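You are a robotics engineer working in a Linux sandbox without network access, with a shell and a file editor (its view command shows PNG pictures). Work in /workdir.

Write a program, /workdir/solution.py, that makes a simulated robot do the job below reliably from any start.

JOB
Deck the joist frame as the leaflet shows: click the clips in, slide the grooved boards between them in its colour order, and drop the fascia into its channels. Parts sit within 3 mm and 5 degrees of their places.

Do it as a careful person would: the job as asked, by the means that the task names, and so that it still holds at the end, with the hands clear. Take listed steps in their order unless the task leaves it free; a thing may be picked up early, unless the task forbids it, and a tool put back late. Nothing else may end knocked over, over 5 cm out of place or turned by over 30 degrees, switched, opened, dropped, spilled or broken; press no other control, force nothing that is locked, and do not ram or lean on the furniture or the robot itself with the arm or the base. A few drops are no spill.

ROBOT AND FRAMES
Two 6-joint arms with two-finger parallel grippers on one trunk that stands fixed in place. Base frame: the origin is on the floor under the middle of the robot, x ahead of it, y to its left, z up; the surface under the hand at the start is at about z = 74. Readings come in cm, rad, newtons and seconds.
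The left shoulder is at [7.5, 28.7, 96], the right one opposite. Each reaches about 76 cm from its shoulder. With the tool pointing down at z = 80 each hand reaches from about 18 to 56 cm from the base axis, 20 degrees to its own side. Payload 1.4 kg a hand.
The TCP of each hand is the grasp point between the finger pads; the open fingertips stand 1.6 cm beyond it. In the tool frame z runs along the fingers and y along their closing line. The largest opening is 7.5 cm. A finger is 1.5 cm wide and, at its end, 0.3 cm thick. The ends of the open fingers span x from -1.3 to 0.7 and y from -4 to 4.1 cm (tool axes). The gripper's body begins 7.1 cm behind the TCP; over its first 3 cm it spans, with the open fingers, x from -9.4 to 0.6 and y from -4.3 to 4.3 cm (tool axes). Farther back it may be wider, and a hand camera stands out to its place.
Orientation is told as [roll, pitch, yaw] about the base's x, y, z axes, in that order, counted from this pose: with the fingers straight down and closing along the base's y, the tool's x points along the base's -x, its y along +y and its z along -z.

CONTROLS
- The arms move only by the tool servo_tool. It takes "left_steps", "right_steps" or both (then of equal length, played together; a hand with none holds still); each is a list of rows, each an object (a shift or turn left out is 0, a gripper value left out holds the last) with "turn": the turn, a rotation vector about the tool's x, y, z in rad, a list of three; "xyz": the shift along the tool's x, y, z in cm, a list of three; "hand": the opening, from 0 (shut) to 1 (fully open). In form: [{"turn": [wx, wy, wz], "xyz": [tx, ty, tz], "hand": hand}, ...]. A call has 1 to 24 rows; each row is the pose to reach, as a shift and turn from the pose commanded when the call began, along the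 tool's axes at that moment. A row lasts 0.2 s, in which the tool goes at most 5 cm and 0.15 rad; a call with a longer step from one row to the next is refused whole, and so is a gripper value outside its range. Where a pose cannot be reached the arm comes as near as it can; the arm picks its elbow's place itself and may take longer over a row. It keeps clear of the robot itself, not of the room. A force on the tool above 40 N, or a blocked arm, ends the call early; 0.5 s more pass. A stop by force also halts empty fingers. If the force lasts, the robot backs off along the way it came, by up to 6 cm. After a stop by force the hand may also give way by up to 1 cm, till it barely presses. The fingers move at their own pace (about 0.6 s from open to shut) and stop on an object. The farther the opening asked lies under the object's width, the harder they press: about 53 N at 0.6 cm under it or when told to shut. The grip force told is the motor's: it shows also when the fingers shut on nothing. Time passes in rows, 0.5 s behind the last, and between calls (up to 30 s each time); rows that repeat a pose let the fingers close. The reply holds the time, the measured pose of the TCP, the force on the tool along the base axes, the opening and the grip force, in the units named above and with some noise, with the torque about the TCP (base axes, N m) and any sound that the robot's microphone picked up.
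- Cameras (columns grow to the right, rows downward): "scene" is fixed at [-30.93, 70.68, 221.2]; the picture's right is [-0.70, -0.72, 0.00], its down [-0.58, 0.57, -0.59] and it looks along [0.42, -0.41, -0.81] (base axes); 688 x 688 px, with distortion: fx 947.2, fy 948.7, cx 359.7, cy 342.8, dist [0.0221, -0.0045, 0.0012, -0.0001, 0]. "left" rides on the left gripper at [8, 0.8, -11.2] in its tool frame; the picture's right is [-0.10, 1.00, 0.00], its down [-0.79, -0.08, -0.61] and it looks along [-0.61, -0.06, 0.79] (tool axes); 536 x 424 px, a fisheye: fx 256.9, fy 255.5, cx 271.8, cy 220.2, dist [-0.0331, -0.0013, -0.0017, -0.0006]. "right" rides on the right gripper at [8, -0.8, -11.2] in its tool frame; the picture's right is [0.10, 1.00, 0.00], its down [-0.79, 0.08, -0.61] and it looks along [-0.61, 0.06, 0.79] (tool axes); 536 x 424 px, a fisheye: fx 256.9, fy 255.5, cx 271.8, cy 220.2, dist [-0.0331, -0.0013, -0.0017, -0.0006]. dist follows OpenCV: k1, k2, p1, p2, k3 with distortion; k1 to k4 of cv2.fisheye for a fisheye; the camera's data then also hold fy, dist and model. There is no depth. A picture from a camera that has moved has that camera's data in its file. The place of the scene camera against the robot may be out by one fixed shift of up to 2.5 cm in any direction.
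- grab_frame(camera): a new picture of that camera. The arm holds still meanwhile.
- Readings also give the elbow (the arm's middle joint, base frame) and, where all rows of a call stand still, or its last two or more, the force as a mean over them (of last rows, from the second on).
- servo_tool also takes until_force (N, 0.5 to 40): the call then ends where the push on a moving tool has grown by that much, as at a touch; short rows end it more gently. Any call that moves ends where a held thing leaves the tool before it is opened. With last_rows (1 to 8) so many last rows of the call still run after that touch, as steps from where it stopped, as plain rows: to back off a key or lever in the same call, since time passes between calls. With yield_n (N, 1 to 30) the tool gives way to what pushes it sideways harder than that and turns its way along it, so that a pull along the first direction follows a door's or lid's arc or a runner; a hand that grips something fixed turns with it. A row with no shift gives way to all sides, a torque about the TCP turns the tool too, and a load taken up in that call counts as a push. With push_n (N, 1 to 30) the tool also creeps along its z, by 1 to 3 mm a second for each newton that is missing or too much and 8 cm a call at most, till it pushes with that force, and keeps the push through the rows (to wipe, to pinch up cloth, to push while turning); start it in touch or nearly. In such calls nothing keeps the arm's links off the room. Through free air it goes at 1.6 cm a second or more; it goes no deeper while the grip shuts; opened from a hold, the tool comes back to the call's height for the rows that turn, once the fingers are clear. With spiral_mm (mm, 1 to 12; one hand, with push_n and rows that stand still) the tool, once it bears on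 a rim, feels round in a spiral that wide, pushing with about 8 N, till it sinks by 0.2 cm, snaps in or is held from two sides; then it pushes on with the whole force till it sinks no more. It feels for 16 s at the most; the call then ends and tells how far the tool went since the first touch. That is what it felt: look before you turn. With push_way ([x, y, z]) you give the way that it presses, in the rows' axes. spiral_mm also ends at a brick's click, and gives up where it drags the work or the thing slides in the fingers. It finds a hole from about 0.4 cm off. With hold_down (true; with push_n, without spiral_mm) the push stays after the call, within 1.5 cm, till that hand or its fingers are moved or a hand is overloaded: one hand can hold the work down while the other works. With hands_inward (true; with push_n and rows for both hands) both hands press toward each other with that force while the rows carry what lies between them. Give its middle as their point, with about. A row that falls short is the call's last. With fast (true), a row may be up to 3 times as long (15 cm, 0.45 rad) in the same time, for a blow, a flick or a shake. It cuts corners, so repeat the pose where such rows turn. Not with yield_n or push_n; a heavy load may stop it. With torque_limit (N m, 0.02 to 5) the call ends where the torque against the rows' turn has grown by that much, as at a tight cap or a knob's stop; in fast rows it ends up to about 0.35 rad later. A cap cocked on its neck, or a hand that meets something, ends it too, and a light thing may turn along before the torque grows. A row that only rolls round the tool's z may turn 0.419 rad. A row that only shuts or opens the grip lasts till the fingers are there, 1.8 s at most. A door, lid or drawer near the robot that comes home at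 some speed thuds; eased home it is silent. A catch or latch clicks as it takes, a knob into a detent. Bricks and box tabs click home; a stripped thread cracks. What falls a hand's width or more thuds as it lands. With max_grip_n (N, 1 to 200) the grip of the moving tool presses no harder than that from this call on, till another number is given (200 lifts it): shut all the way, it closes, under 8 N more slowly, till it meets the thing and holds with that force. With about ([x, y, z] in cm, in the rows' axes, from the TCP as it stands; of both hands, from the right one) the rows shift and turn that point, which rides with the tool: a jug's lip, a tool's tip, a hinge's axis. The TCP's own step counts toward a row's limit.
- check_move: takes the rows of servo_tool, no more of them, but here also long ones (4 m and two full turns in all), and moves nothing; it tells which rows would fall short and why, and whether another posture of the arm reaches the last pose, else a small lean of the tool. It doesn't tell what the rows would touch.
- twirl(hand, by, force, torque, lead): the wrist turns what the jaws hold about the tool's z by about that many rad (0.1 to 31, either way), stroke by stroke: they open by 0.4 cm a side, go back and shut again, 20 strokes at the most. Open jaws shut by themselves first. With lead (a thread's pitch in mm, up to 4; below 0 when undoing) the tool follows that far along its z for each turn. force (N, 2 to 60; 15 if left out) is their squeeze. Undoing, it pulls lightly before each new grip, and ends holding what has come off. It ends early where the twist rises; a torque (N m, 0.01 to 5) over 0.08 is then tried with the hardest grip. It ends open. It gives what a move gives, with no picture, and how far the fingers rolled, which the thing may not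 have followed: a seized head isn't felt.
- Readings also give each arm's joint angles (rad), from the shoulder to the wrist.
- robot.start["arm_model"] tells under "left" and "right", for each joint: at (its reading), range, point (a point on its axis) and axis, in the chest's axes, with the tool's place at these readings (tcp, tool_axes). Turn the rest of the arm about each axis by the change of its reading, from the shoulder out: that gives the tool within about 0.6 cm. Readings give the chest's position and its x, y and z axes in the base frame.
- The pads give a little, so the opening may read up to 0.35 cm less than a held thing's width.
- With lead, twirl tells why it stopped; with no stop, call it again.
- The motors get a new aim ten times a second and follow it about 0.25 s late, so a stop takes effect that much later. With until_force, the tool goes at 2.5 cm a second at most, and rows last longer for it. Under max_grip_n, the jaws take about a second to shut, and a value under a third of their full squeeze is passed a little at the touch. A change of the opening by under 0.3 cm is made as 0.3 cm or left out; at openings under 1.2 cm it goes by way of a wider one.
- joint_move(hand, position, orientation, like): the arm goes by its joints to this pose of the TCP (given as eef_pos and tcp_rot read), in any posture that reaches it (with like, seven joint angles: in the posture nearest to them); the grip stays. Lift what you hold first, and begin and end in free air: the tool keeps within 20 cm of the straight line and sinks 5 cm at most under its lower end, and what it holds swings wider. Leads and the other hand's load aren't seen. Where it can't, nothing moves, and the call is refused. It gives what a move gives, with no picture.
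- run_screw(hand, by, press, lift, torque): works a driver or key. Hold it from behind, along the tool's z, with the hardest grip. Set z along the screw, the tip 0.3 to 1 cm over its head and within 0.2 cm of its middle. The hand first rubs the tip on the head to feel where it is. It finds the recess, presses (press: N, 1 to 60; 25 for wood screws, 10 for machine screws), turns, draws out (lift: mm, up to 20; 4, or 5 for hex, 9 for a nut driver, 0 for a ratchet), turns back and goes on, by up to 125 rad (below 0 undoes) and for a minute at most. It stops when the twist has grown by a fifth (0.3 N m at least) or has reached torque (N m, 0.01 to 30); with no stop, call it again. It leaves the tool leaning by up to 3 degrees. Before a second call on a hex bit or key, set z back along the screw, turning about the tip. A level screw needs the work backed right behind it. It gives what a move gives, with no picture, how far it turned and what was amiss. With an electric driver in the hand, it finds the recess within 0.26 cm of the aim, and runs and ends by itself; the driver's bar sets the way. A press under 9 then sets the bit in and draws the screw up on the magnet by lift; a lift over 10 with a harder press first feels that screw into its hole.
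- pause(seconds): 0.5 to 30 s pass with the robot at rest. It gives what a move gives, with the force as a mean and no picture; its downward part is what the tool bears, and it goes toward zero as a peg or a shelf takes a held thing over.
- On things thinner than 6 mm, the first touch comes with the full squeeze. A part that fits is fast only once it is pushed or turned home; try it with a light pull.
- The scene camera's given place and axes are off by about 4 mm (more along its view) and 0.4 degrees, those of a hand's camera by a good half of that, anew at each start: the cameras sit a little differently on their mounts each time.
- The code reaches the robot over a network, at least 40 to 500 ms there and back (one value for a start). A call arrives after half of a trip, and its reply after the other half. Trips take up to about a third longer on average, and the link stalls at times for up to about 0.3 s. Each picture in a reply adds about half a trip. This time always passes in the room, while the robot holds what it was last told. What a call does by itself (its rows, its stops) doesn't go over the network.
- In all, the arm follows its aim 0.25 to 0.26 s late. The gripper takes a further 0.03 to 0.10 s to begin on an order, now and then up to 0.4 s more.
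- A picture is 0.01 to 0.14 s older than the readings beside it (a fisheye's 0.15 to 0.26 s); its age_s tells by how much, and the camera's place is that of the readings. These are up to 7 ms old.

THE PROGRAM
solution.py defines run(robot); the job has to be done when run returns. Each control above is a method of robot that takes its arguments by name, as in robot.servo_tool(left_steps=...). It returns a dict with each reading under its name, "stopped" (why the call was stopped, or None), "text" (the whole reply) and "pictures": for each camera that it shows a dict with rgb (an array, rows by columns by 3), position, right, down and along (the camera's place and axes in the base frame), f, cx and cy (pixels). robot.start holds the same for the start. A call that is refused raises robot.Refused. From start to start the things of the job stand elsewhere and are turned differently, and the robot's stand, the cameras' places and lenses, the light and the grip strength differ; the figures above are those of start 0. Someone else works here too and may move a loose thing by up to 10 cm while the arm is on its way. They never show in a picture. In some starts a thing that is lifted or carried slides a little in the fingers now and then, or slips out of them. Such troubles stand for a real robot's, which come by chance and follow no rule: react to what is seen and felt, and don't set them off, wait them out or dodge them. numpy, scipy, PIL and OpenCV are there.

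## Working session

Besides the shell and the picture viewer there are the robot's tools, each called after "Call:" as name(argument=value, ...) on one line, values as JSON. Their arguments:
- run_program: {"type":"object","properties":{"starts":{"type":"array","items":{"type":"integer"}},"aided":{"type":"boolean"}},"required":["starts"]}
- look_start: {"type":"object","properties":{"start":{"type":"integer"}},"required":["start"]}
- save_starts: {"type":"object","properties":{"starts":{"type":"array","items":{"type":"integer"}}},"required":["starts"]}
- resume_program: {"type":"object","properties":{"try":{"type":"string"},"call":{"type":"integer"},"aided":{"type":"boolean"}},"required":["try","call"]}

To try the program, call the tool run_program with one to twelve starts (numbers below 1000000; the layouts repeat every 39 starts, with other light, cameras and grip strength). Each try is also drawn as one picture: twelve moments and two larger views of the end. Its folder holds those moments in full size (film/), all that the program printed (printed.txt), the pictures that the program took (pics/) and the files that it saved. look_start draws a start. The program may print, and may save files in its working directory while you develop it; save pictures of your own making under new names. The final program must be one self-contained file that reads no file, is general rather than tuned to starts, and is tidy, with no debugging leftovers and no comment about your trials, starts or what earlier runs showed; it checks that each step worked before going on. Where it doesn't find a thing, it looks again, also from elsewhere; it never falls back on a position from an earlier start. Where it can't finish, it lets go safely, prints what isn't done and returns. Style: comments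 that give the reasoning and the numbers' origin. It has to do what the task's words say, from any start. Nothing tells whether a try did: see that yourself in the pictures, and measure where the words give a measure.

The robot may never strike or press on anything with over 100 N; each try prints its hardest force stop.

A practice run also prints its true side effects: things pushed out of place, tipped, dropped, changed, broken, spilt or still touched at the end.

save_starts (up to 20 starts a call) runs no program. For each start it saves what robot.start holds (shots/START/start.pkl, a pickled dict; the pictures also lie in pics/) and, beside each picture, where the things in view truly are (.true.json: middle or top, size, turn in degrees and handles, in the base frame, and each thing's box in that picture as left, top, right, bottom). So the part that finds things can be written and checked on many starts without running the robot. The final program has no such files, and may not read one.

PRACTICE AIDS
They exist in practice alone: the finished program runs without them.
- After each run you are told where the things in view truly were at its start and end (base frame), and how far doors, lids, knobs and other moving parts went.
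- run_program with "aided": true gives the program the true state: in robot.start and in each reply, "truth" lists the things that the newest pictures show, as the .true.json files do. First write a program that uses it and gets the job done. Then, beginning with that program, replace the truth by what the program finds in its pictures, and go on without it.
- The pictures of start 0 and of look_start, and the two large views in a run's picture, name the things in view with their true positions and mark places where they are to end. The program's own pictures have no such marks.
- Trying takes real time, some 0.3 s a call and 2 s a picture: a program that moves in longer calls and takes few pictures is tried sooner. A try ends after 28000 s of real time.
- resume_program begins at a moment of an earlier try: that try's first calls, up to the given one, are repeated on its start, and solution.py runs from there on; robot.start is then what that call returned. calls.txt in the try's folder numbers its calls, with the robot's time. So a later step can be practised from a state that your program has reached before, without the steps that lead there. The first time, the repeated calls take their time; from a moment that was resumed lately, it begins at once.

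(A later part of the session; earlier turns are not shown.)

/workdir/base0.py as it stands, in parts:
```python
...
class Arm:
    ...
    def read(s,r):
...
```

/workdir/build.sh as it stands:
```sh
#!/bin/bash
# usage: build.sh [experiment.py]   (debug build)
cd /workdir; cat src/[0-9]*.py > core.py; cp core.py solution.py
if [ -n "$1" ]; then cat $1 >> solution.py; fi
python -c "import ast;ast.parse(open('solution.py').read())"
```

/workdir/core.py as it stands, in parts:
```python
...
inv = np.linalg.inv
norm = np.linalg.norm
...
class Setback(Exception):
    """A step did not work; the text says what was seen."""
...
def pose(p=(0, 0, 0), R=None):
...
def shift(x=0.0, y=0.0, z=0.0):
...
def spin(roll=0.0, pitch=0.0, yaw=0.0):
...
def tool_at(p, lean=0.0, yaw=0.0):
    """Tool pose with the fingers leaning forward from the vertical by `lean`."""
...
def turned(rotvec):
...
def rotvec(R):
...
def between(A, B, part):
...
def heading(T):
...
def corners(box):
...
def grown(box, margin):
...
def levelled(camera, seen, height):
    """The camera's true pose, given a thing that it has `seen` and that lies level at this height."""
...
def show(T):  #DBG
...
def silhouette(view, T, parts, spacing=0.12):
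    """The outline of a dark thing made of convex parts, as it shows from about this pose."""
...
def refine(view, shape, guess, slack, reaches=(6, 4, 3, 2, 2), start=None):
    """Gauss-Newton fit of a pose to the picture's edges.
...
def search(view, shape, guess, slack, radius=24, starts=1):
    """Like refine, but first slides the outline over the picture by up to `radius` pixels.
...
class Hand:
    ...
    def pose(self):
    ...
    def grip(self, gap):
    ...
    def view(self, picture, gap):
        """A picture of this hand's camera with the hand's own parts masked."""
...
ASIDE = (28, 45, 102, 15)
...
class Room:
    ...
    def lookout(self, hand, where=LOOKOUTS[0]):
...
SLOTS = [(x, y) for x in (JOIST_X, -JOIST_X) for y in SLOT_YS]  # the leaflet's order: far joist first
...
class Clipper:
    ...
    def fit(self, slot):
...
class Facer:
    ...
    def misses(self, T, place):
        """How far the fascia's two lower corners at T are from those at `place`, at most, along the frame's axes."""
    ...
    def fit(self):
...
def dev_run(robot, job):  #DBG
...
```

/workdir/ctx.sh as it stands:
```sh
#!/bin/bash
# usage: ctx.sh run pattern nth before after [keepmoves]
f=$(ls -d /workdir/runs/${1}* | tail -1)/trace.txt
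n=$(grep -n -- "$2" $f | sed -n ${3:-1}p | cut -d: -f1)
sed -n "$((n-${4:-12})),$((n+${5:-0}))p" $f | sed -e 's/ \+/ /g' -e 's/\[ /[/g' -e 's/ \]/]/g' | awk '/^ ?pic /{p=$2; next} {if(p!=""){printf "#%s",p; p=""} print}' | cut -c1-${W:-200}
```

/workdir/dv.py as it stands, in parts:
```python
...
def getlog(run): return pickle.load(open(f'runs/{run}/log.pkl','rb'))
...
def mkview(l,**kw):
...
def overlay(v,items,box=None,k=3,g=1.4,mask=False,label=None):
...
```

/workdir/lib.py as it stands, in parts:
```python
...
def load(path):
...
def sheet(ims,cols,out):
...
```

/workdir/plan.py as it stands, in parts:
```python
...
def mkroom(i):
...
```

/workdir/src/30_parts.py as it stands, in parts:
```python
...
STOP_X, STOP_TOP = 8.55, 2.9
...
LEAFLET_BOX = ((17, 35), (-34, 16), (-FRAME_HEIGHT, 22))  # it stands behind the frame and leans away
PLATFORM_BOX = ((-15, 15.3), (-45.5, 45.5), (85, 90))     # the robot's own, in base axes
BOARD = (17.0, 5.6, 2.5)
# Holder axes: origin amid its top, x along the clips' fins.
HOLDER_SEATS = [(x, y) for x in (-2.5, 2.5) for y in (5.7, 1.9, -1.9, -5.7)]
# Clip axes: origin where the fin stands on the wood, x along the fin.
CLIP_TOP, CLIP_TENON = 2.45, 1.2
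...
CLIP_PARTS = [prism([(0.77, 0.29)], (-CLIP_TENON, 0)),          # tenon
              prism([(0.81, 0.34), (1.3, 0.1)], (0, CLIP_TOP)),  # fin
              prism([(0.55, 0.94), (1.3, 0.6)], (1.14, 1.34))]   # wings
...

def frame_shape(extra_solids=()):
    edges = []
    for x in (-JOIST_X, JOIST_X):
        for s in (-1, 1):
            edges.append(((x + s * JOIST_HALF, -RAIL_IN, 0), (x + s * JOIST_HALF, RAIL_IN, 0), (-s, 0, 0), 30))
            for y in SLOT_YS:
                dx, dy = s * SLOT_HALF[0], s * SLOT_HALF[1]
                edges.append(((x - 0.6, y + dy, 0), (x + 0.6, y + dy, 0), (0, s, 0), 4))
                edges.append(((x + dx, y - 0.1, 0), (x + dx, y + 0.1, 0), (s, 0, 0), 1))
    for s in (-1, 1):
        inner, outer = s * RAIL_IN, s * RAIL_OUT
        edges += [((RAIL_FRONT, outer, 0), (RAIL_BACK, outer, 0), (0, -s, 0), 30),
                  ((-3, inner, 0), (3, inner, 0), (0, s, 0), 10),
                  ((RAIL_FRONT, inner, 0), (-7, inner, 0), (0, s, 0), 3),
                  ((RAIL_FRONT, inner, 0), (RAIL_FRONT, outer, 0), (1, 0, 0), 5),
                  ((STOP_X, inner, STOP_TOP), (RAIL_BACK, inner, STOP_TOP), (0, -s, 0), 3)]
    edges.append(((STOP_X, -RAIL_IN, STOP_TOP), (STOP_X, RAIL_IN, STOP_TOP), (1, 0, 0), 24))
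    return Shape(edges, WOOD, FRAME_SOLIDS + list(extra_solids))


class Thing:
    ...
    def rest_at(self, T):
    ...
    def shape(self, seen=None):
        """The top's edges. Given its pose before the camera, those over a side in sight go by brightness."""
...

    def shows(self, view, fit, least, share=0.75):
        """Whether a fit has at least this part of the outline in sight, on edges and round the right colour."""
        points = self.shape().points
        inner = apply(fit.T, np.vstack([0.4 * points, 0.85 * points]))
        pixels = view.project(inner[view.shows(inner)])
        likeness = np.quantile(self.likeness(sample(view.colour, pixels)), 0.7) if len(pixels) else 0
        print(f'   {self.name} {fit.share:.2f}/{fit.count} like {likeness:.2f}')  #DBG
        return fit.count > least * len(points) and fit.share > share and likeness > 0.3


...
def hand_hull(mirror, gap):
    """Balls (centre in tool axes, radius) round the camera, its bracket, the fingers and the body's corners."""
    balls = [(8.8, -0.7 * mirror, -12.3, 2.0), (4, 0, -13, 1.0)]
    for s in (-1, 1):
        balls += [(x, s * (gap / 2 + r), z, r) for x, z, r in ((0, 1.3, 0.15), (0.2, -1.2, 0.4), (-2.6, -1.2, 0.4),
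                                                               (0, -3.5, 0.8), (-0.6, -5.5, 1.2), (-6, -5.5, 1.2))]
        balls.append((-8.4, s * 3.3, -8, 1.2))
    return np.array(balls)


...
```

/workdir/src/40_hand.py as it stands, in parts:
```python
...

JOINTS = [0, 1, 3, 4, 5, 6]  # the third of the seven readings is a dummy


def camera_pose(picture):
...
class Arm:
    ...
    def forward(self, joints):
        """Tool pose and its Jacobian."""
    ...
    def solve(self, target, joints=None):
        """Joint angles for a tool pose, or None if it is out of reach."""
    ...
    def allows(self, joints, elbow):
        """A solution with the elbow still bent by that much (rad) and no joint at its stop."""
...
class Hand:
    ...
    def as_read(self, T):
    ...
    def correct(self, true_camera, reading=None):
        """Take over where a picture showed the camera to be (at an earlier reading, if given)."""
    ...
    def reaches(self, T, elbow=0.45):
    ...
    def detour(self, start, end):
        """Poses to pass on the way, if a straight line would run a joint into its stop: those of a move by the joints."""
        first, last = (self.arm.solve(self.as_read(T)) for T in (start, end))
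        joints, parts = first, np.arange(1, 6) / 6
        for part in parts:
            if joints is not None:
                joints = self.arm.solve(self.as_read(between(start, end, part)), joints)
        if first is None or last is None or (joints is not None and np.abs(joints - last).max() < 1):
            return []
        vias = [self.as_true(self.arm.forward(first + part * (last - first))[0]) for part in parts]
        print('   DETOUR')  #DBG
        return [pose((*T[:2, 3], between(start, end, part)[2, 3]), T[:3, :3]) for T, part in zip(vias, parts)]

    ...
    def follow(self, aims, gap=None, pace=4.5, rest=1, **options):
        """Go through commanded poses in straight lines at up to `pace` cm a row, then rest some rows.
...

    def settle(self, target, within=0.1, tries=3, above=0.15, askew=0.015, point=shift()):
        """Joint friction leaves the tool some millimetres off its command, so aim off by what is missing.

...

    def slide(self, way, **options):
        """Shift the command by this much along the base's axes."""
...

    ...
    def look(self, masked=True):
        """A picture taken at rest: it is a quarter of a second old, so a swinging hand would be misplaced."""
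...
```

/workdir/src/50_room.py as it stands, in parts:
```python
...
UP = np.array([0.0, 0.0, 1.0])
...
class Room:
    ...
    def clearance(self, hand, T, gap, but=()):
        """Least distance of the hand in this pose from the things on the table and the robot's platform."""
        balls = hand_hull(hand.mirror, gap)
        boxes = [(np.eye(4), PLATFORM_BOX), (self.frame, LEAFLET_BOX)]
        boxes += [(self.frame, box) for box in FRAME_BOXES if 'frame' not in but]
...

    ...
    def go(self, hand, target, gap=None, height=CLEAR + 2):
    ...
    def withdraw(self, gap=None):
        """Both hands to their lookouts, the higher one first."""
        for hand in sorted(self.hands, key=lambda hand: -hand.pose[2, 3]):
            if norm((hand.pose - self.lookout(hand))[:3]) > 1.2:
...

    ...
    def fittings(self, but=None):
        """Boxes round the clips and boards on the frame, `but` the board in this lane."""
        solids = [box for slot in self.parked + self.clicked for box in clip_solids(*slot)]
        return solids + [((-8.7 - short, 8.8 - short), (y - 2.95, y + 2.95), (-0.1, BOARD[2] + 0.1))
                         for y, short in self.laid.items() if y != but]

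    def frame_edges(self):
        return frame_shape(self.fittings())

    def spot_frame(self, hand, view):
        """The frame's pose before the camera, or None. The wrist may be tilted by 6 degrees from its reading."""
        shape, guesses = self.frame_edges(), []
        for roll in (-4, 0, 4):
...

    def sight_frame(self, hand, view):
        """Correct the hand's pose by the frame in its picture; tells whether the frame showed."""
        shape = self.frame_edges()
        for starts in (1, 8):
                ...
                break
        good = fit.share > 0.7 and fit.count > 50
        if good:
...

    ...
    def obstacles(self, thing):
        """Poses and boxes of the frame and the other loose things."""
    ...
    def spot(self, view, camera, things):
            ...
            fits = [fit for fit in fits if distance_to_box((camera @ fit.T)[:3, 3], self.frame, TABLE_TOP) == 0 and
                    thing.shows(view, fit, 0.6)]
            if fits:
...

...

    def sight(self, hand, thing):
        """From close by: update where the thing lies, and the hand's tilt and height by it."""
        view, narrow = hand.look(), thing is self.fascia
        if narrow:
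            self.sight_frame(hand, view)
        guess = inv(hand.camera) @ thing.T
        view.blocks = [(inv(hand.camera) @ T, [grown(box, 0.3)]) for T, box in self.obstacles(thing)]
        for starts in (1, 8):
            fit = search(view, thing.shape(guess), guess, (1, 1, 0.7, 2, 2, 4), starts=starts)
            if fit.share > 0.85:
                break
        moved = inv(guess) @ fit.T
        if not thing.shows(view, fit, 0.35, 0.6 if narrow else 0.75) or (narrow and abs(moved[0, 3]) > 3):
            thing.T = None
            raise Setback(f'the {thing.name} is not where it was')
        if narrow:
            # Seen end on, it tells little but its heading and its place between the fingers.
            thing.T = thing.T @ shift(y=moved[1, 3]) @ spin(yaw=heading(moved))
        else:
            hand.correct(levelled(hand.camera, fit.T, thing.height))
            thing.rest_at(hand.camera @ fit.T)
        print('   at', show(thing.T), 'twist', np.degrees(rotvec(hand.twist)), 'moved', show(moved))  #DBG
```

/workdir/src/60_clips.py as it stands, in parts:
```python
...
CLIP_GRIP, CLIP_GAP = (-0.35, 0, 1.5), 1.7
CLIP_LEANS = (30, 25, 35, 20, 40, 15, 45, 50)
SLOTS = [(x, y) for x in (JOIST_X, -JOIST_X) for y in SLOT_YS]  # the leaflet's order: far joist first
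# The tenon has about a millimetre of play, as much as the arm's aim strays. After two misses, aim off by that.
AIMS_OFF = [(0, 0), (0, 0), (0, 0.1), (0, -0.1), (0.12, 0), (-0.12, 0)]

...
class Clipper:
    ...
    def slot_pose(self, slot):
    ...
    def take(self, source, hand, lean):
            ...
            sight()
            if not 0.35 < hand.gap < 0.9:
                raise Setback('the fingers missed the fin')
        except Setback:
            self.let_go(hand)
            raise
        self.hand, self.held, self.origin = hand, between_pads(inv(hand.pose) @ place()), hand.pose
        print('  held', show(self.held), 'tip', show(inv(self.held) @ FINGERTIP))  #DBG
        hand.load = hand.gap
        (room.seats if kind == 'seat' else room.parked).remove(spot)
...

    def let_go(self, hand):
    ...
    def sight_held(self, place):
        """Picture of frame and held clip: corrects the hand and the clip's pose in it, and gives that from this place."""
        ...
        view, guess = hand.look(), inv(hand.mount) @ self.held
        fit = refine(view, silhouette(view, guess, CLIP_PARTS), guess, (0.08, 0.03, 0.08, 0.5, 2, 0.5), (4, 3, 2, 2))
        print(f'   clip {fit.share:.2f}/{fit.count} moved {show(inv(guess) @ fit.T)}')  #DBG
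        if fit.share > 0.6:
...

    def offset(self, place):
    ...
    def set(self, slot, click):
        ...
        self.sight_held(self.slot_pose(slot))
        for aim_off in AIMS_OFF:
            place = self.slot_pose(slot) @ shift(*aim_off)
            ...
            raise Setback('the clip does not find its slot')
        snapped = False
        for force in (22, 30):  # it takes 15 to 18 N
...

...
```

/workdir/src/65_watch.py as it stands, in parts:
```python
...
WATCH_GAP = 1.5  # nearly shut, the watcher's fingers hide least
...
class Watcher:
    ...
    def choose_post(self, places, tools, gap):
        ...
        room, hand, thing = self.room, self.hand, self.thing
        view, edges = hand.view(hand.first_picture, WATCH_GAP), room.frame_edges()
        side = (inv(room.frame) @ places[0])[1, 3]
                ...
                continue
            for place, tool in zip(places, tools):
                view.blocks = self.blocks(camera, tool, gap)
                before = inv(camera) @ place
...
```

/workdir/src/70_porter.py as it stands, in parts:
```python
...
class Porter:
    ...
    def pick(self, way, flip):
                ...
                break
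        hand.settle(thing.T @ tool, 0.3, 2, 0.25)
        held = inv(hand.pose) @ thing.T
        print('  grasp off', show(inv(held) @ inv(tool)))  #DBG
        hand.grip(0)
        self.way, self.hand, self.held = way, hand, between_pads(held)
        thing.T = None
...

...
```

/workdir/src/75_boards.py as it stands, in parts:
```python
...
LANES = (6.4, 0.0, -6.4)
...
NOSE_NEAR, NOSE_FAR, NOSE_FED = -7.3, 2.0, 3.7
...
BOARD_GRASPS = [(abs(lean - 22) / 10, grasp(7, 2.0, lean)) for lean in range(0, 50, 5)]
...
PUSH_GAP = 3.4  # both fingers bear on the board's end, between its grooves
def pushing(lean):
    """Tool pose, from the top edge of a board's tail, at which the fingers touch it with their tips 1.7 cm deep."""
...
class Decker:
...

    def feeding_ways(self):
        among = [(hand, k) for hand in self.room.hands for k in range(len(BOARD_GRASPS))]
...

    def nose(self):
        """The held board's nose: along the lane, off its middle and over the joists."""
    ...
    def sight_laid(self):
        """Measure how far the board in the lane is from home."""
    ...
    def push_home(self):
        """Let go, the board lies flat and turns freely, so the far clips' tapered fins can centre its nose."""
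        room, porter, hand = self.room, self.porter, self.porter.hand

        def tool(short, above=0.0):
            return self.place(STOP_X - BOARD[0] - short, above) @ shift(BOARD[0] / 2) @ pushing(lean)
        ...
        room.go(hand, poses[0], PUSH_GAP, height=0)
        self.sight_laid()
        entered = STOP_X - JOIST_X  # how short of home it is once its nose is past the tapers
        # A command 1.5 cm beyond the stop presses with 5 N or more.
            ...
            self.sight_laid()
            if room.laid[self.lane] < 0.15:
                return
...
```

```bash
cd /workdir && python - <<'E'
import re
def sub(f,a,b,n=1):
    s=open('src/'+f).read(); assert s.count(a)>=1,(f,a); assert n!=1 or s.count(a)==1,(f,a,s.count(a)); open('src/'+f,'w').write(s.replace(a,b))
# robot body
sub('30_parts.py',"PLATFORM_BOX = ((-15, 15.3), (-45.5, 45.5), (85, 90))     # the robot's own, in base axes\n",
"# The robot's own platform and shoulders, in base axes.\nROBOT_BOXES = [((-15, 15.8), (-45.5, 45.5), (85, 90))] + [((-2, 12), (y - 6, y + 6), (90, 104)) for y in (-30, 30)]\n")
sub('30_parts.py','''the fingers and the body's corners."""
    balls = [(8.8, -0.7 * mirror, -12.3, 2.0), (4, 0, -13, 1.0)]''','''the wrist, the fingers and the body."""
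    balls = [(8.8, -0.7 * mirror, -12.3, 2.0), (4, 0, -13, 1.0), (0, 0, -21, 4.5)]''')
sub('30_parts.py',"balls.append((-8.4, s * 3.3, -8, 1.2))","balls += [(-8.4, s * 3.3, -8, 1.2), (0, s * 3, -11, 4)]")
sub('50_room.py',"boxes = [(np.eye(4), PLATFORM_BOX), (self.frame, LEAFLET_BOX)]","boxes = [(np.eye(4), box) for box in ROBOT_BOXES] + [(self.frame, LEAFLET_BOX)]")
sub('50_room.py',"from the things on the table and the robot's platform","from the things on the table and the robot's body")
# withdraw
sub('50_room.py','''lookouts, the higher one first."""
        for hand in sorted(self.hands, key=lambda hand: -hand.pose[2, 3]):''','''lookouts. The one that reaches further across goes first, or the other would bar its way."""
        for hand in sorted(self.hands, key=lambda hand: -hand.mirror * hand.pose[1, 3]):''')
# laid boards as anchors
sub('30_parts.py',"def frame_shape(extra_solids=()):\n    edges = []","def frame_shape(extra_solids=(), extra_edges=()):\n    edges = list(extra_edges)")
sub('50_room.py','''        return solids + [((-8.7 - short, 8.8 - short), (y - 2.95, y + 2.95), (-0.1, BOARD[2] + 0.1))
                         for y, short in self.laid.items() if y != but]

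    def frame_edges(self):
        return frame_shape(self.fittings())
''','''        return solids + [laid_box(lane, short, 0 if short < HOME else 0.2) for lane, short in self.laid.items() if lane != but]

    def frame_edges(self, camera):
        """Boards that are home hide much of the frame, but serve in its stead: their tops are brighter than their sides."""
        eye, edges = (inv(self.frame) @ camera)[:3, 3], []
        for (tail, nose), sides, (_, top) in (laid_box(lane, 0) for lane, short in self.laid.items() if short < HOME):
            edges += [((tail, y, top), (nose, y, top), (0, -out, 0), 16) for y, out in zip(sides, (-1, 1)) if out * (eye[1] - y) > 3]
            if tail - eye[0] > 3:
                edges.append(((tail, sides[0] + 0.5, top), (tail, sides[1] - 0.5, top), (1, 0, 0), 6))
        return frame_shape(self.fittings(), edges)
''')
sub('30_parts.py',"def frame_shape(",'''def laid_box(lane, short, spare=0.0):
    """The box round a board that lies in a lane, this far short of the back stop."""
    return grown(((STOP_X - short - BOARD[0], STOP_X - short), (lane - BOARD[1] / 2, lane + BOARD[1] / 2), (0, BOARD[2])), spare)


def frame_shape(''')
sub('30_parts.py',"BOARD = (17.0, 5.6, 2.5)\n","BOARD = (17.0, 5.6, 2.5)\nHOME = 0.15  # a board counts as home this near the back stop: half of what the job allows\n")
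sub('75_boards.py',"room.laid[self.lane] < 0.15","room.laid[self.lane] < HOME")
sub('50_room.py',"shape, guesses = self.frame_edges(), []","shape, guesses = frame_shape(), []")
sub('50_room.py',"shape = self.frame_edges()","shape = self.frame_edges(hand.camera)")
sub('50_room.py',"good = fit.share > 0.7 and fit.count > 50","good = fit.share > 0.7 and fit.count > 40")
sub('65_watch.py',"view, edges = hand.view(hand.first_picture, WATCH_GAP), room.frame_edges()","view = hand.view(hand.first_picture, WATCH_GAP)")
sub('65_watch.py',"            for place, tool in zip(places, tools):\n","            edges = room.frame_edges(camera)\n            for place, tool in zip(places, tools):\n")
E
./build.sh; cat > q1.py <<'E'
from dv import *
from plan import mkroom
L=getlog('023_start21'); ims=[]
room=mkroom(21); room.frame=L[112]['frame'] if 'frame' in L[112] else [l for l in L if 'frame' in l][-1]['frame']
room.clicked=list(SLOTS); room.laid={y:0.0 for y in LANES}
for i in (107,108,112,115):
    l=L[i]; v=mkview(l); cam=l['pose']@l['mount']
    if i==112: v.blocks=[(inv(cam)@room.frame@shift(-10.9,0,11.5)@spin(yaw=90),[grown(room.fascia.box,.5)])]
    sh=room.frame_edges(cam); f=search(v,sh,inv(cam)@room.frame,(1,1,1,3,3,3)); f0=search(v,frame_shape(room.fittings()),inv(cam)@room.frame,(1,1,1,3,3,3))
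    print(i,f.share,f.count,f0.share,f0.count,show(inv(f0.T)@f.T))
    ims.append(overlay(v,[(sh,f.T)],(20,0,516,424),1.5,label=i))
sheet(ims[2:],2,'v/a.png')
E
python q1.py
```

```text
107 0.9426751592356688 157 0.944954128440367 109 [0.   0.   0.01] [ 0.05  0.09 -0.02]
108 0.9815950920245399 163 0.9826086956521739 115 [-0.    0.01  0.02] [-0.04  0.12 -0.07]
112 0.7432432432432432 74 0.8461538461538461 65 [-0.25  0.02  0.23] [ 0.05  0.65 -0.06]
115 0.9875 80 0.7962962962962963 54 [-0.04  0.    0.08] [0.3  0.38 0.08]
```

View /workdir/v/a.png

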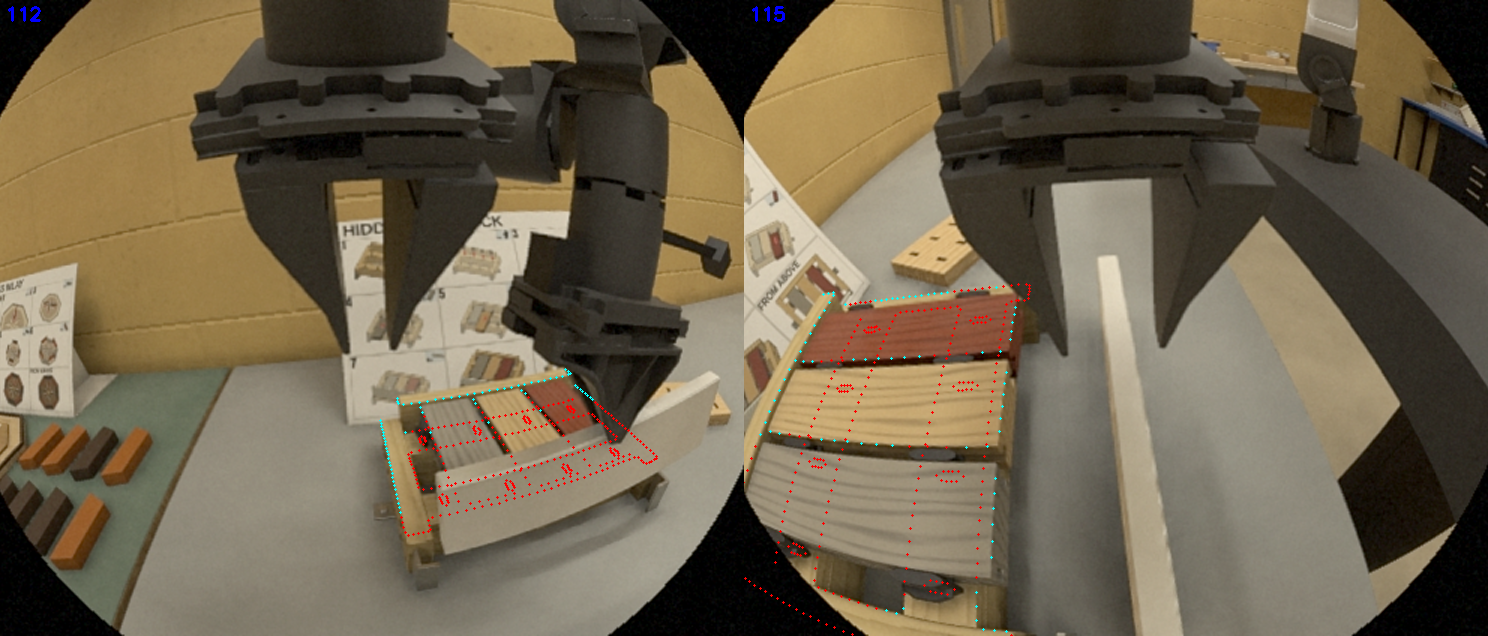

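```bash
cd /workdir && cat > ed.py <<'E'
def sub(f,a,b,n=1):
    s=open('src/'+f).read(); assert s.count(a)>=1,(f,a); assert n!=1 or s.count(a)==1,(f,a,s.count(a)); open('src/'+f,'w').write(s.replace(a,b))
def cut(f,a,z,b):
    """replace from start of a up to (not including) z"""
    s=open('src/'+f).read(); assert s.count(a)==1,(f,a,s.count(a)); i=s.index(a); j=s.index(z,i+1) if z else len(s); open('src/'+f,'w').write(s[:i]+b+s[j:])
E
python - <<'E'
from ed import *
sub('40_hand.py',"JOINTS = [0, 1, 3, 4, 5, 6]  # the third of the seven readings is a dummy\n",
"JOINTS = [0, 1, 3, 4, 5, 6]  # the third of the seven readings is a dummy\nPLAY = np.array([0.012, 0.0, 0.025, 0.025, 0.025, 0.025])  # rad: a little over twice what friction holds each joint back\n")
cut('40_hand.py',"    def settle(","    def slide(",'''    def miss(self, target, point):
        """Shift and turn that would bring `point` (tool axes) to where it is with the tool at the target."""
        return ((target - self.pose) @ point)[:3, 3], rotvec(target[:3, :3] @ self.pose[:3, :3].T)

    def aimed_off(self, target, point, askew):
        """The command plus what the tool misses. A turn under `askew` (rad) would only be lost in the wrist's friction."""
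        way, turn = self.miss(target, point)
        turn = turned(turn * (norm(turn) >= askew))
        return pose(self.aim[:3, 3] + way - (turn - np.eye(3)) @ self.pose[:3, :3] @ point[:3, 3], turn @ self.aim[:3, :3])

    def settle(self, target, within=0.1, tries=3, above=0.15, askew=0.015, point=shift()):
        """Joint friction leaves the tool some millimetres off its command, so aim off by what is missing.

        It is content with `point` `within` this distance sideways, up to `above` too high or low, and `askew`.
        """
        for attempt in range(tries + 1):
            way, turn = self.miss(target, point)
            if norm(way[:2]) < within and abs(way[2]) < above and norm(turn) < askew:
                return True
            # Friction accounts for a centimetre; a tool that lags more is up against something.
            blocked = attempt and norm(self.aim[:3, 3] - self.reading[:3, 3]) > 1.8
            if attempt == tries or blocked or not self.follow([self.aimed_off(target, point, askew)], pace=1.5):
                return False

    def come_down(self, aim):
        """Reach a command from above, with each joint already turning the way that it turns to go further down.

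        Friction then holds every joint back alike each time, and the tool goes on down without swerving.
        """
        joints = self.arm.solve(aim, self.joints)
        if joints is None:
            raise Setback(f'the {self.side} arm does not reach that far')
        rates = np.linalg.solve(self.arm.forward(joints)[1], (0, 0, -1, 0, 0, 0))
        run_up = shift(z=2.5) @ self.arm.forward(joints - np.where(rates > -0.001, PLAY, -PLAY))[0]
        self.follow([shift(z=1.5) @ self.aim, run_up, run_up, aim], pace=1.2, rest=2)

''')
# sight
cut('50_room.py',"    def sight(self, hand, thing):",None,'''    def sight(self, hand, thing):
        """From close by: update where the thing lies, and the hand's tilt and height by it."""
        view, narrow = hand.look(), thing is self.fascia
        if narrow:
            self.sight_frame(hand, view)
        guess, before = inv(hand.camera) @ thing.T, thing.T
        view.blocks = [(inv(hand.camera) @ T, [grown(box, 0.3)]) for T, box in self.obstacles(thing)]
        for starts in (1, 8):
            fit = search(view, thing.shape(guess), guess, (1, 1, 0.4, 2, 1, 4) if narrow else (1, 1, 0.7, 2, 2, 4), starts=starts)
            if fit.share > 0.85:
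                break
        moved = inv(guess) @ fit.T
        print(f'   {thing.name} {fit.share:.2f}/{fit.count} moved', show(moved))  #DBG
        if fit.count < 0.3 * len(thing.shape().points) or fit.share < (0.6 if narrow else 0.72):
            thing.T = None
            raise Setback(f'the {thing.name} is not where it was')
        if narrow:
            # Seen end on, it tells little but its heading and its place between the fingers.
            thing.T = thing.T @ shift(y=moved[1, 3]) @ spin(yaw=heading(moved))
        else:
            hand.correct(levelled(hand.camera, fit.T, thing.height))
            thing.rest_at(hand.camera @ fit.T)
        print('   at', show(thing.T), 'twist', np.degrees(rotvec(hand.twist)))  #DBG
        if norm((thing.T - before)[:2, 3]) > 2.5:
            raise Setback(f'the {thing.name} has been moved')

''')
sub('30_parts.py','''    def shows(self, view, fit, least, share=0.75):
        """Whether a fit has at least this part of the outline in sight, on edges and round the right colour."""''','''    def shows(self, view, fit):
        """Whether a fit has most of the outline in sight, on edges and round the right colour."""''')
sub('30_parts.py',"fit.count > least * len(points) and fit.share > share and","fit.count > 0.6 * len(points) and fit.share > 0.75 and")
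sub('50_room.py',"thing.shows(view, fit, 0.6)]","thing.shows(view, fit)]")
# clips
sub('60_clips.py','''        try:
            sight()
            if not 0.35 < hand.gap < 0.9:
                raise Setback('the fingers missed the fin')
        except Setback:
            self.let_go(hand)
            raise
''','''        if not 0.35 < hand.gap < 0.9:
            self.let_go(hand)
            raise Setback('the fingers missed the fin')
''')
sub('60_clips.py','''        fit = refine(view, silhouette(view, guess, CLIP_PARTS), guess, (0.08, 0.03, 0.08, 0.5, 2, 0.5), (4, 3, 2, 2))
''','''        fit = refine(view, silhouette(view, guess, CLIP_PARTS), guess, (0.12, 0.03, 0.12, 0.5, 2, 0.5), (5, 3, 2, 2))
''')
cut('60_clips.py',"        for aim_off in AIMS_OFF:","        snapped = False",'''        hover = shift(z=CLIP_TENON + 0.45) @ inv(self.held)
        aim = hand.aimed_off(self.slot_pose(slot) @ hover, self.held, 0)
        for aim_off in AIMS_OFF:
            place = self.slot_pose(slot) @ shift(*aim_off)
            for _ in range(4):
                hand.come_down(aim)
                off = self.sight_held(place)
                aim = hand.aimed_off(place @ shift(z=CLIP_TENON + 0.45) @ inv(self.held), self.held, 0.02)
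                if norm(off[:2] / (0.12, 0.09)) < 1 and off[2] < CLIP_TENON + 0.9:
                    break
            # Unclicked, the clip stands 0.2 cm high. On the rim, this command makes a push of about 5 N.
            hand.slide(-(off[2] + 0.1) * UP, pace=0.5)
            if self.offset(place)[2] < 0.7:
                break
            print('! rim')  #DBG
            hand.slide(2.5 * UP, pace=1, rest=0)
        else:
            raise Setback('the clip does not find its slot')
''')
sub('60_clips.py',"AIMS_OFF = [(0, 0), (0, 0), (0, 0.1), (0, -0.1), (0.12, 0), (-0.12, 0)]","AIMS_OFF = [(0, 0), (0, 0), (0, 0.1), (0, -0.1), (0.12, 0), (-0.12, 0)]")
sub('60_clips.py',"CLIP_LEANS = (30, 25, 35, 20, 40, 15, 45, 50)","CLIP_LEANS = range(10, 55, 5)")
# boards
cut('75_boards.py',"    def feeding_ways(self):","    def nose(",'''    def pusher(self, lean, short, above=0.0):
        """Tool pose that touches the tail of the board while that is this far short of home."""
        return self.place(STOP_X - BOARD[0] - short, above) @ shift(BOARD[0] / 2) @ pushing(lean)

    def pushing_leans(self, hand):
        """What each lean costs. At 40 degrees the fingers' front edges stand upright; with less they press down on the tail."""
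        costs, fed = {}, STOP_X - NOSE_FED
        for lean in range(0, 50, 5):
            poses = [self.pusher(lean, fed + 2, 4), self.pusher(lean, fed + 1), self.pusher(lean, -1.5)]
            strain = max(hand.strain(T) for T in poses)
            if strain < np.inf and all(self.room.clearance(hand, T, PUSH_GAP, ['frame']) > 0.8 for T in poses):
                costs[lean] = strain + abs(lean - 35) / 10
        return costs

    def feeding_ways(self):
        """The ways to feed the board in, each with the cost of pushing it home with the same hand."""
        pushes = {hand: min(self.pushing_leans(hand).values(), default=np.inf) for hand in self.room.hands}
        among = [(hand, k) for hand in self.room.hands for k in range(len(BOARD_GRASPS)) if pushes[hand] < 3]
        ways = self.porter.ways([self.place(NOSE_NEAR), self.place(NOSE_FED)], among, (0,), ['frame'])
        fed = {way: self.place(NOSE_FED + 1, 3) @ BOARD_GRASPS[way[1]][1] for way in ways}
        return {way: (cost + pushes[way[0]], flip) for way, (cost, flip) in ways.items() if way[0].reaches(fed[way], 0.65)}

''')
cut('75_boards.py',"        def tool(short, above=0.0):","        self.sight_laid()\n        entered",'''        leans = self.pushing_leans(hand)
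        tool = functools.partial(self.pusher, min(leans, key=leans.get, default=35))

        def short():
            return (inv(room.frame) @ (tool(0) - hand.pose))[0, 3]

        room.go(hand, tool(room.laid[self.lane] + 1.2, 4), PUSH_GAP, height=0)
''')
sub('75_boards.py',"        room, porter, hand = self.room, self.porter, self.porter.hand\n\n        leans","        room, porter, hand = self.room, self.porter, self.porter.hand\n        leans")
sub('70_porter.py','''        hand.settle(thing.T @ tool, 0.3, 2, 0.25)
''','''        hand.settle(thing.T @ tool, 0.3, 2, 0.25)
        if norm((thing.T @ tool - hand.pose)[:3, 3]) > 0.9:
            hand.slide(5 * UP, pace=1.5)
            raise Setback(f'the fingers do not get astride the {thing.name}')
''')
sub('40_hand.py',"            if joints is not None:\n                joints = self.arm.solve(self.as_read(between(start, end, part)), joints)\n",
"            if joints is not None:\n                joints = self.arm.solve(self.as_read(between(start, end, part)), joints)\n                joints = joints if self.arm.allows(joints, 0.3) else None\n")
sub('85_job.py',"tries=4","tries=6")
E
./build.sh x8.py; (python plan.py > v/plan.txt 2>&1 &) ; python plan2.py 0 7 9 12 21 26 34 3 15 22 37 10 > v/plan2.txt 2>&1; sleep 60; cat v/plan2.txt; cat v/plan.txt
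```

```text
0 [53.3  5. ] r30> l30 r30> l30 r30> r40 r30 r30> l30 r35 r30 r25 7s
7 [53.3 10. ] r30> l30 r30> l30 r50 r40 r30> l30 r30> l30 r30 r30 10s
9 [48.3 15. ] r35> l30 r35> l30 r50 r35 r30> l30 r30> l30 r30 r30 10s
12 [53.3  5. ] r30> l30 r30> l30 r30> r40 r30 r30> l30 r25> l30 r20 r15 9s
21 [48.3 -5. ] r35 r30 r30 r30 r30 r30 r30 r30 7s
26 [48.3 15. ] l30 l30 l30 l30 l25 l30 r30 r20 6s
34 [48.3 10. ] l30 l40 r40 r30 r30> l30 r35 r30 r30 7s
3 [43.3  5. ] l30 l25 r30 r30 r30 r30 r30 r30 5s
15 [43.3 -5. ] r30 r30 r30 r30 r30 r30 r30 r30 7s
22 [43.3  0. ] r35 r30 r30 r30 r30 r30 r30 r30 7s
37 [43.3 15. ] l30 l30 l30 r30 l40 l45 r30 r30 6s
10 [58.3  5. ] r30> l35 r30> l40 r30> l45 r45 r30> l30 r30> l30 r30 r30 9s
0 [53.3  5. ] F: r15/3 ->[-21. -27.]@90 | l25/5 ->[ 3. 21.]@0 l15/3 | l15/3 | l15/3 | F r20/4 3s
1 [53.3  5. ] F: r15/3 ->[-18. -24.]@120 | l15/3 | l25/5 ->[ 3. 30.]@0 l15/3 | l15/3 | F r20/4 4s
2 [48.3  0. ] F: r15/3 ->[-21. -27.]@90 | l0/0 | l0/0 | l5/1 | F r15/3 3s
3 [43.3  5. ] | no hand can move the grey board to a better place 1s
4 [53.3 10. ] F: r15/3 ->[-24. -27.]@90 | l15/3 | l15/3 | l15/3 | F l20/4 3s
5 [43.3 10. ] F: r15/3 ->[-18. -27.]@90 | no hand can move the grey board to a better place 3s
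6 [43.3  0. ] | no hand can move the grey board to a better place 1s
7 [53.3 10. ] F: r15/3 ->[-18. -24.]@120 | l15/3 | l15/3 | l15/3 | F l20/4 4s
8 [53.3  5. ] F: r15/3 ->[-18. -27.]@90 | l15/3 | l15/3 | l15/3 | F r20/4 4s
9 [48.3 15. ] F: l15/3 ->[-18. -27.]@-90 | l0/0 | l0/0 | l0/0 | F l15/3 3s
10 [58.3  5. ] | l20/4 | l20/4 | l20/4 | F r30/6 3s
11 [58.3 -5. ] | l20/4 | l25/5 | l35/7 | F r15/3 3s
12 [53.3  5. ] | l25/5 ->[ 3. 21.]@0 l15/3 | l15/3 | l15/3 | F r20/4 3s
13 [48.3  5. ] | l0/0 | l5/1 | l0/0 | F r15/3 2s
14 [43.3  5. ] F: no hand can move the fascia to a better place 1s
15 [43.3 -5. ] F: no hand can move the fascia to a better place 1s
16 [53.3 -5. ] | l25/5 ->[ 3. 24.]@0 l15/3 | l15/3 | r15/3 | F r15/3 3s
17 [53.3  0. ] F: r15/3 ->[-24. -27.]@90 | l15/3 | l15/3 | l15/3 | F r15/3 3s
18 [53.3  0. ] | l5/1 | l15/3 | l15/3 | F r15/3 2s
19 [53.3  5. ] | l15/3 | l15/3 | l15/3 | F r20/4 2s
20 [43.3  5. ] F: r15/3 ->[-18. -27.]@90 | no hand can move the grey board to a better place 3s
21 [48.3 -5. ] F: r15/3 ->[-15. -24.]@-60 | l0/0 | l5/1 | l20/4 ->[-18.  18.]@-90 r0/0 | F r15/3 4s
22 [43.3  0. ] | no hand can move the grey board to a better place 1s
23 [43.3  5. ] | no hand can move the grey board to a better place 1s
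24 [43.3  0. ] F: r15/3 ->[-18. -27.]@90 | no hand can move the grey board to a better place 3s
25 [53.3  0. ] F: r15/3 ->[-18. -24.]@-60 | l15/3 | l15/3 | l15/3 | F r15/3 4s
26 [48.3 15. ] F: l15/3 ->[-21. -27.]@-90 | l0/0 | l5/1 | l0/0 | F l15/3 3s
27 [53.3  5. ] F: r15/3 ->[-18. -27.]@90 | l15/3 | l15/3 | l15/3 | F r20/4 3s
28 [48.3 -5. ] | l0/0 | l0/0 | r0/0 | F r15/3 2s
29 [43.3 10. ] | no hand can move the grey board to a better place 1s
30 [43.3 10. ] | no hand can move the grey board to a better place 1s
31 [43.3 10. ] F: l15/3 ->[-18. -24.]@-60 | no hand can move the grey board to a better place 2s
32 [53.3  0. ] | l15/3 | l25/5 ->[ 3. 30.]@-30 l15/3 | l15/3 | F r15/3 3s
33 [53.3  5. ] F: r15/3 ->[-21. -27.]@90 | l15/3 | l15/3 | l10/2 | F r20/4 3s
34 [48.3 10. ] F: r15/3 ->[-21. -27.]@90 | l0/0 | l20/4 ->[ 3. 33.]@0 l0/0 | l0/0 | F l20/4 4s
35 [43.3  0. ] | no hand can move the grey board to a better place 1s
36 [43.3 -5. ] F: r10/2 ->[-18. -24.]@-60 | no hand can move the grey board to a better place 2s
37 [43.3 15. ] | no hand can move the grey board to a better place 1s
38 [53.3  0. ] F: r15/3 ->[-18. -24.]@-60 | l15/3 | l15/3 | r15/3 | F r15/3 3s
```

```bash
cd /workdir && W=170 ./ctx.sh 023_start15 RELOCATE 1 0 14 | grep -v frame; grep -n "meet the" runs/023_start15/trace.txt | cut -c1-330 | head -3
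```

```text
RELOCATE fascia right 3 [-21. -27. 2.5] [0. 0. 90.]
 r t=292.6 n=19 at [21.1 -22.58 87.25] lag [0.04 -0.21 0.05] F [0.3 1. 0.2] gap 3.58/0 
 fascia 0.89/150 like 0.91
 at [21.08 -22.55 81.5] [0. 0. 79.96] twist [-2.33 1.12 -2.95] moved [0.77 -0.05 -0.66] [0.49 -0.23 -0.44]
 r t=294.1 n=4 at [21.17 -22.29 84.1] lag [0.1 -0.11 -0.05] F [2.2 1.1 -0.1] gap 3.58/0 
 fascia 0.85/137 like 0.91
 at [21.17 -22.56 81.5] [0. 0. 79.59] twist [-2.44 0.83 -3.04] moved [-0.56 -0.1 -0.22] [-0.25 -1.35 -0.37]
 r t=295.3 n=2 at [21.32 -22.31 84.14] lag [0.22 -0.02 -0.11] F [-0.1 1.6 0.3] gap 3.58/0 
 r t=296.3 n=2 at [21.26 -22.41 84.23] lag [0.27 -0.02 -0.08] F [0.7 1.5 -0.4] gap 3.58/0 
650:   r t=452.3 n=5 at [22.74 10.93 80.17] lag [ 0.44 -0.46  1.58] F [ 1.  -0.4  0.2] gap 7.1/0  ["right hand out of reach, approached as far as the arm can: row 3 (row 3: the arm would meet the robot's body; short by 0.8 cm and 0.017 rad)"]
654:   r t=453.2 n=3 at [22.81 10.93 80.14] lag [ 0.29 -0.53  1.04] F [-0.3  0.3 -0.1] gap 7.1/0  ["right hand out of reach, approached as far as the arm can: row 1 (row 1: the arm would meet the robot's body; short by 0.6 cm and 0.017 rad)"]
660:   r t=456.6 n=20 at [22.73 10.69 81.68] lag [ -8.27  37.69 -20.32] F [-0.8 -0.1 -1.2] gap 7.1/0  ['right hand out of reach, approached as far as the arm can: row 2 (row 2: the arm would meet the other arm; short by 2.0 cm and 0.0 rad)']
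```

```bash
cd /workdir && cat > x9.py <<'E'
def job(room):
    L,R=room.hands
    room.go(L,room.lookout(L,ASIDE)); room.go(R,room.lookout(R))
    out=[]
    h=R
    for gap,z in ((3.6,81.2),(3.6,78),(7.1,76),(7.1,81),(1.7,78.5)):
      h.grip(gap)
      for lean,yaw in itertools.product((0,15,30),(-60,0,30,60,80,100)):
        y=-22 if yaw>=0 else -38
        x0=27+lean/6
        Ts=[tool_at((x,y,z),lean,yaw) for x in x0-0.5*np.arange(24)]
        rows=[{'xyz':(inv(h.aim)@T)[:3,3].tolist(),'turn':rotvec(inv(h.aim)@T).tolist(),'hand':gap/7.5} for T in Ts]
        try: r=h.robot.check_move(right_steps=rows)['text']
        except Exception as e: r='EXC '+str(e)
        out.append((gap,lean,yaw,z,Ts,r))
    pickle.dump(out,open('probe.pkl','wb'))
    print('!',len(out))
def run(robot): dev_run(robot,job)
E
./build.sh x9.py
```

```text
(no output)
```

Call:
run_program(starts=[15], aided=true)

```text
start 15: the program ran to its end; ended at 18 s after 97 calls; force stops 0; side effects: none; picture: runs/026_start15/film.png
truly, at the start (base frame, cm): grey grooved board middle [52.3, 16.8, 75.2], turned -98.0 degrees; beige grooved board middle [52.1, 29.4, 75.2], turned -89.0 degrees; red grooved board middle [25.5, 16.5, 75.2], turned -30.0 degrees; white fascia board middle [20.8, -22.6, 77.7], turned -100.0 degrees; black deck clip middle [33.5, -28.6, 76.6], turned -63.0 degrees; black deck clip middle [35.3, -31.9, 76.6], turned -63.0 degrees; black deck clip middle [37.0, -35.3, 76.6], turned -63.0 degrees; black deck clip middle [38.7, -38.7, 76.6], turned -63.0 degrees; black deck clip middle [38.0, -26.3, 76.6], turned -63.0 degrees; black deck clip middle [39.7, -29.7, 76.6], turned -63.0 degrees; black deck clip middle [41.5, -33.1, 76.6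], turned -63.0 degrees; black deck clip middle [43.2, -36.4, 76.6], turned -63.0 degrees; clip holder middle [38.4, -32.5, 75.0], turned -63.0 degrees; deck leaflet middle [66.4, -14.4, 87.3], turned -98.0 degrees; folded blue t-shirt middle [34.7, -70.2, 77.1], turned -89.0 degrees
truly, at the end (base frame, cm): grey grooved board middle [52.3, 16.8, 75.2], turned -98.0 degrees; beige grooved board middle [52.1, 29.4, 75.2], turned -89.0 degrees; red grooved board middle [25.5, 16.5, 75.2], turned -30.0 degrees; white fascia board middle [20.8, -22.6, 77.7], turned -100.0 degrees; black deck clip middle [33.5, -28.6, 76.6], turned -63.0 degrees; black deck clip middle [35.3, -31.9, 76.6], turned -63.0 degrees; black deck clip middle [37.0, -35.3, 76.6], turned -63.0 degrees; black deck clip middle [38.7, -38.7, 76.6], turned -63.0 degrees; black deck clip middle [38.0, -26.3, 76.6], turned -63.0 degrees; black deck clip middle [39.7, -29.7, 76.6], turned -63.0 degrees; black deck clip middle [41.5, -33.1, 76.6], turned -63.0 degrees; black deck clip middle [43.2, -36.4, 76.6], turned -63.0 degrees; clip holder middle [38.4, -32.5, 75.0], turned -63.0 degrees; orange border piece middle [37.2, 43.9, 75.1], turned -1.0 degrees; brown border piece middle [37.2, 50.5, 75.1], turned 1.0 degrees; brown border piece middle [37.2, 57.1, 75.1], turned 1.0 degrees
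! 90
 0 pics 37s
```

```bash
cd /workdir && cat > q2.py <<'E'
from plan import *
import re,collections
P=pickle.load(open('runs/026_start15/probe.pkl','rb'))
res=collections.defaultdict(list)
for gap,lean,yaw,z,Ts,r in P:
    m=re.search(r'\(row (\d+): ([^;]*);',r)
    s='-' if not m else (f'{Ts[int(m[1])-1][0,3]:.1f}' if 'body' in m[2] else '?')
    res[gap,z].append(s)
for k,v in res.items(): print(k,' | '.join(' '.join(v[i:i+6]) for i in (0,6,12)))
E
python q2.py
```

```text
(3.6, 81.2) 19.5 16.5 20.0 19.5 20.0 21.0 | 20.5 20.0 20.5 20.5 20.5 20.0 | 22.0 29.0 27.0 22.5 21.0 -
(3.6, 78) 20.0 17.5 18.5 20.0 20.5 21.5 | 21.5 27.0 25.5 21.5 20.5 21.5 | 25.0 31.0 29.0 23.5 21.0 20.5
(7.1, 76) 21.5 19.0 19.5 21.5 22.0 23.5 | 24.0 29.0 27.0 22.5 22.5 23.0 | 25.0 31.0 29.0 23.5 22.5 23.0
(7.1, 81) 21.0 16.5 20.0 21.0 21.5 23.0 | 22.0 20.0 20.5 22.0 22.0 22.0 | 23.5 29.5 27.5 23.0 22.5 21.5
(1.7, 78.5) 19.5 17.5 18.0 19.0 19.5 21.5 | 20.5 22.5 21.0 20.0 20.0 20.5 | 25.0 31.0 29.0 23.5 - -
```

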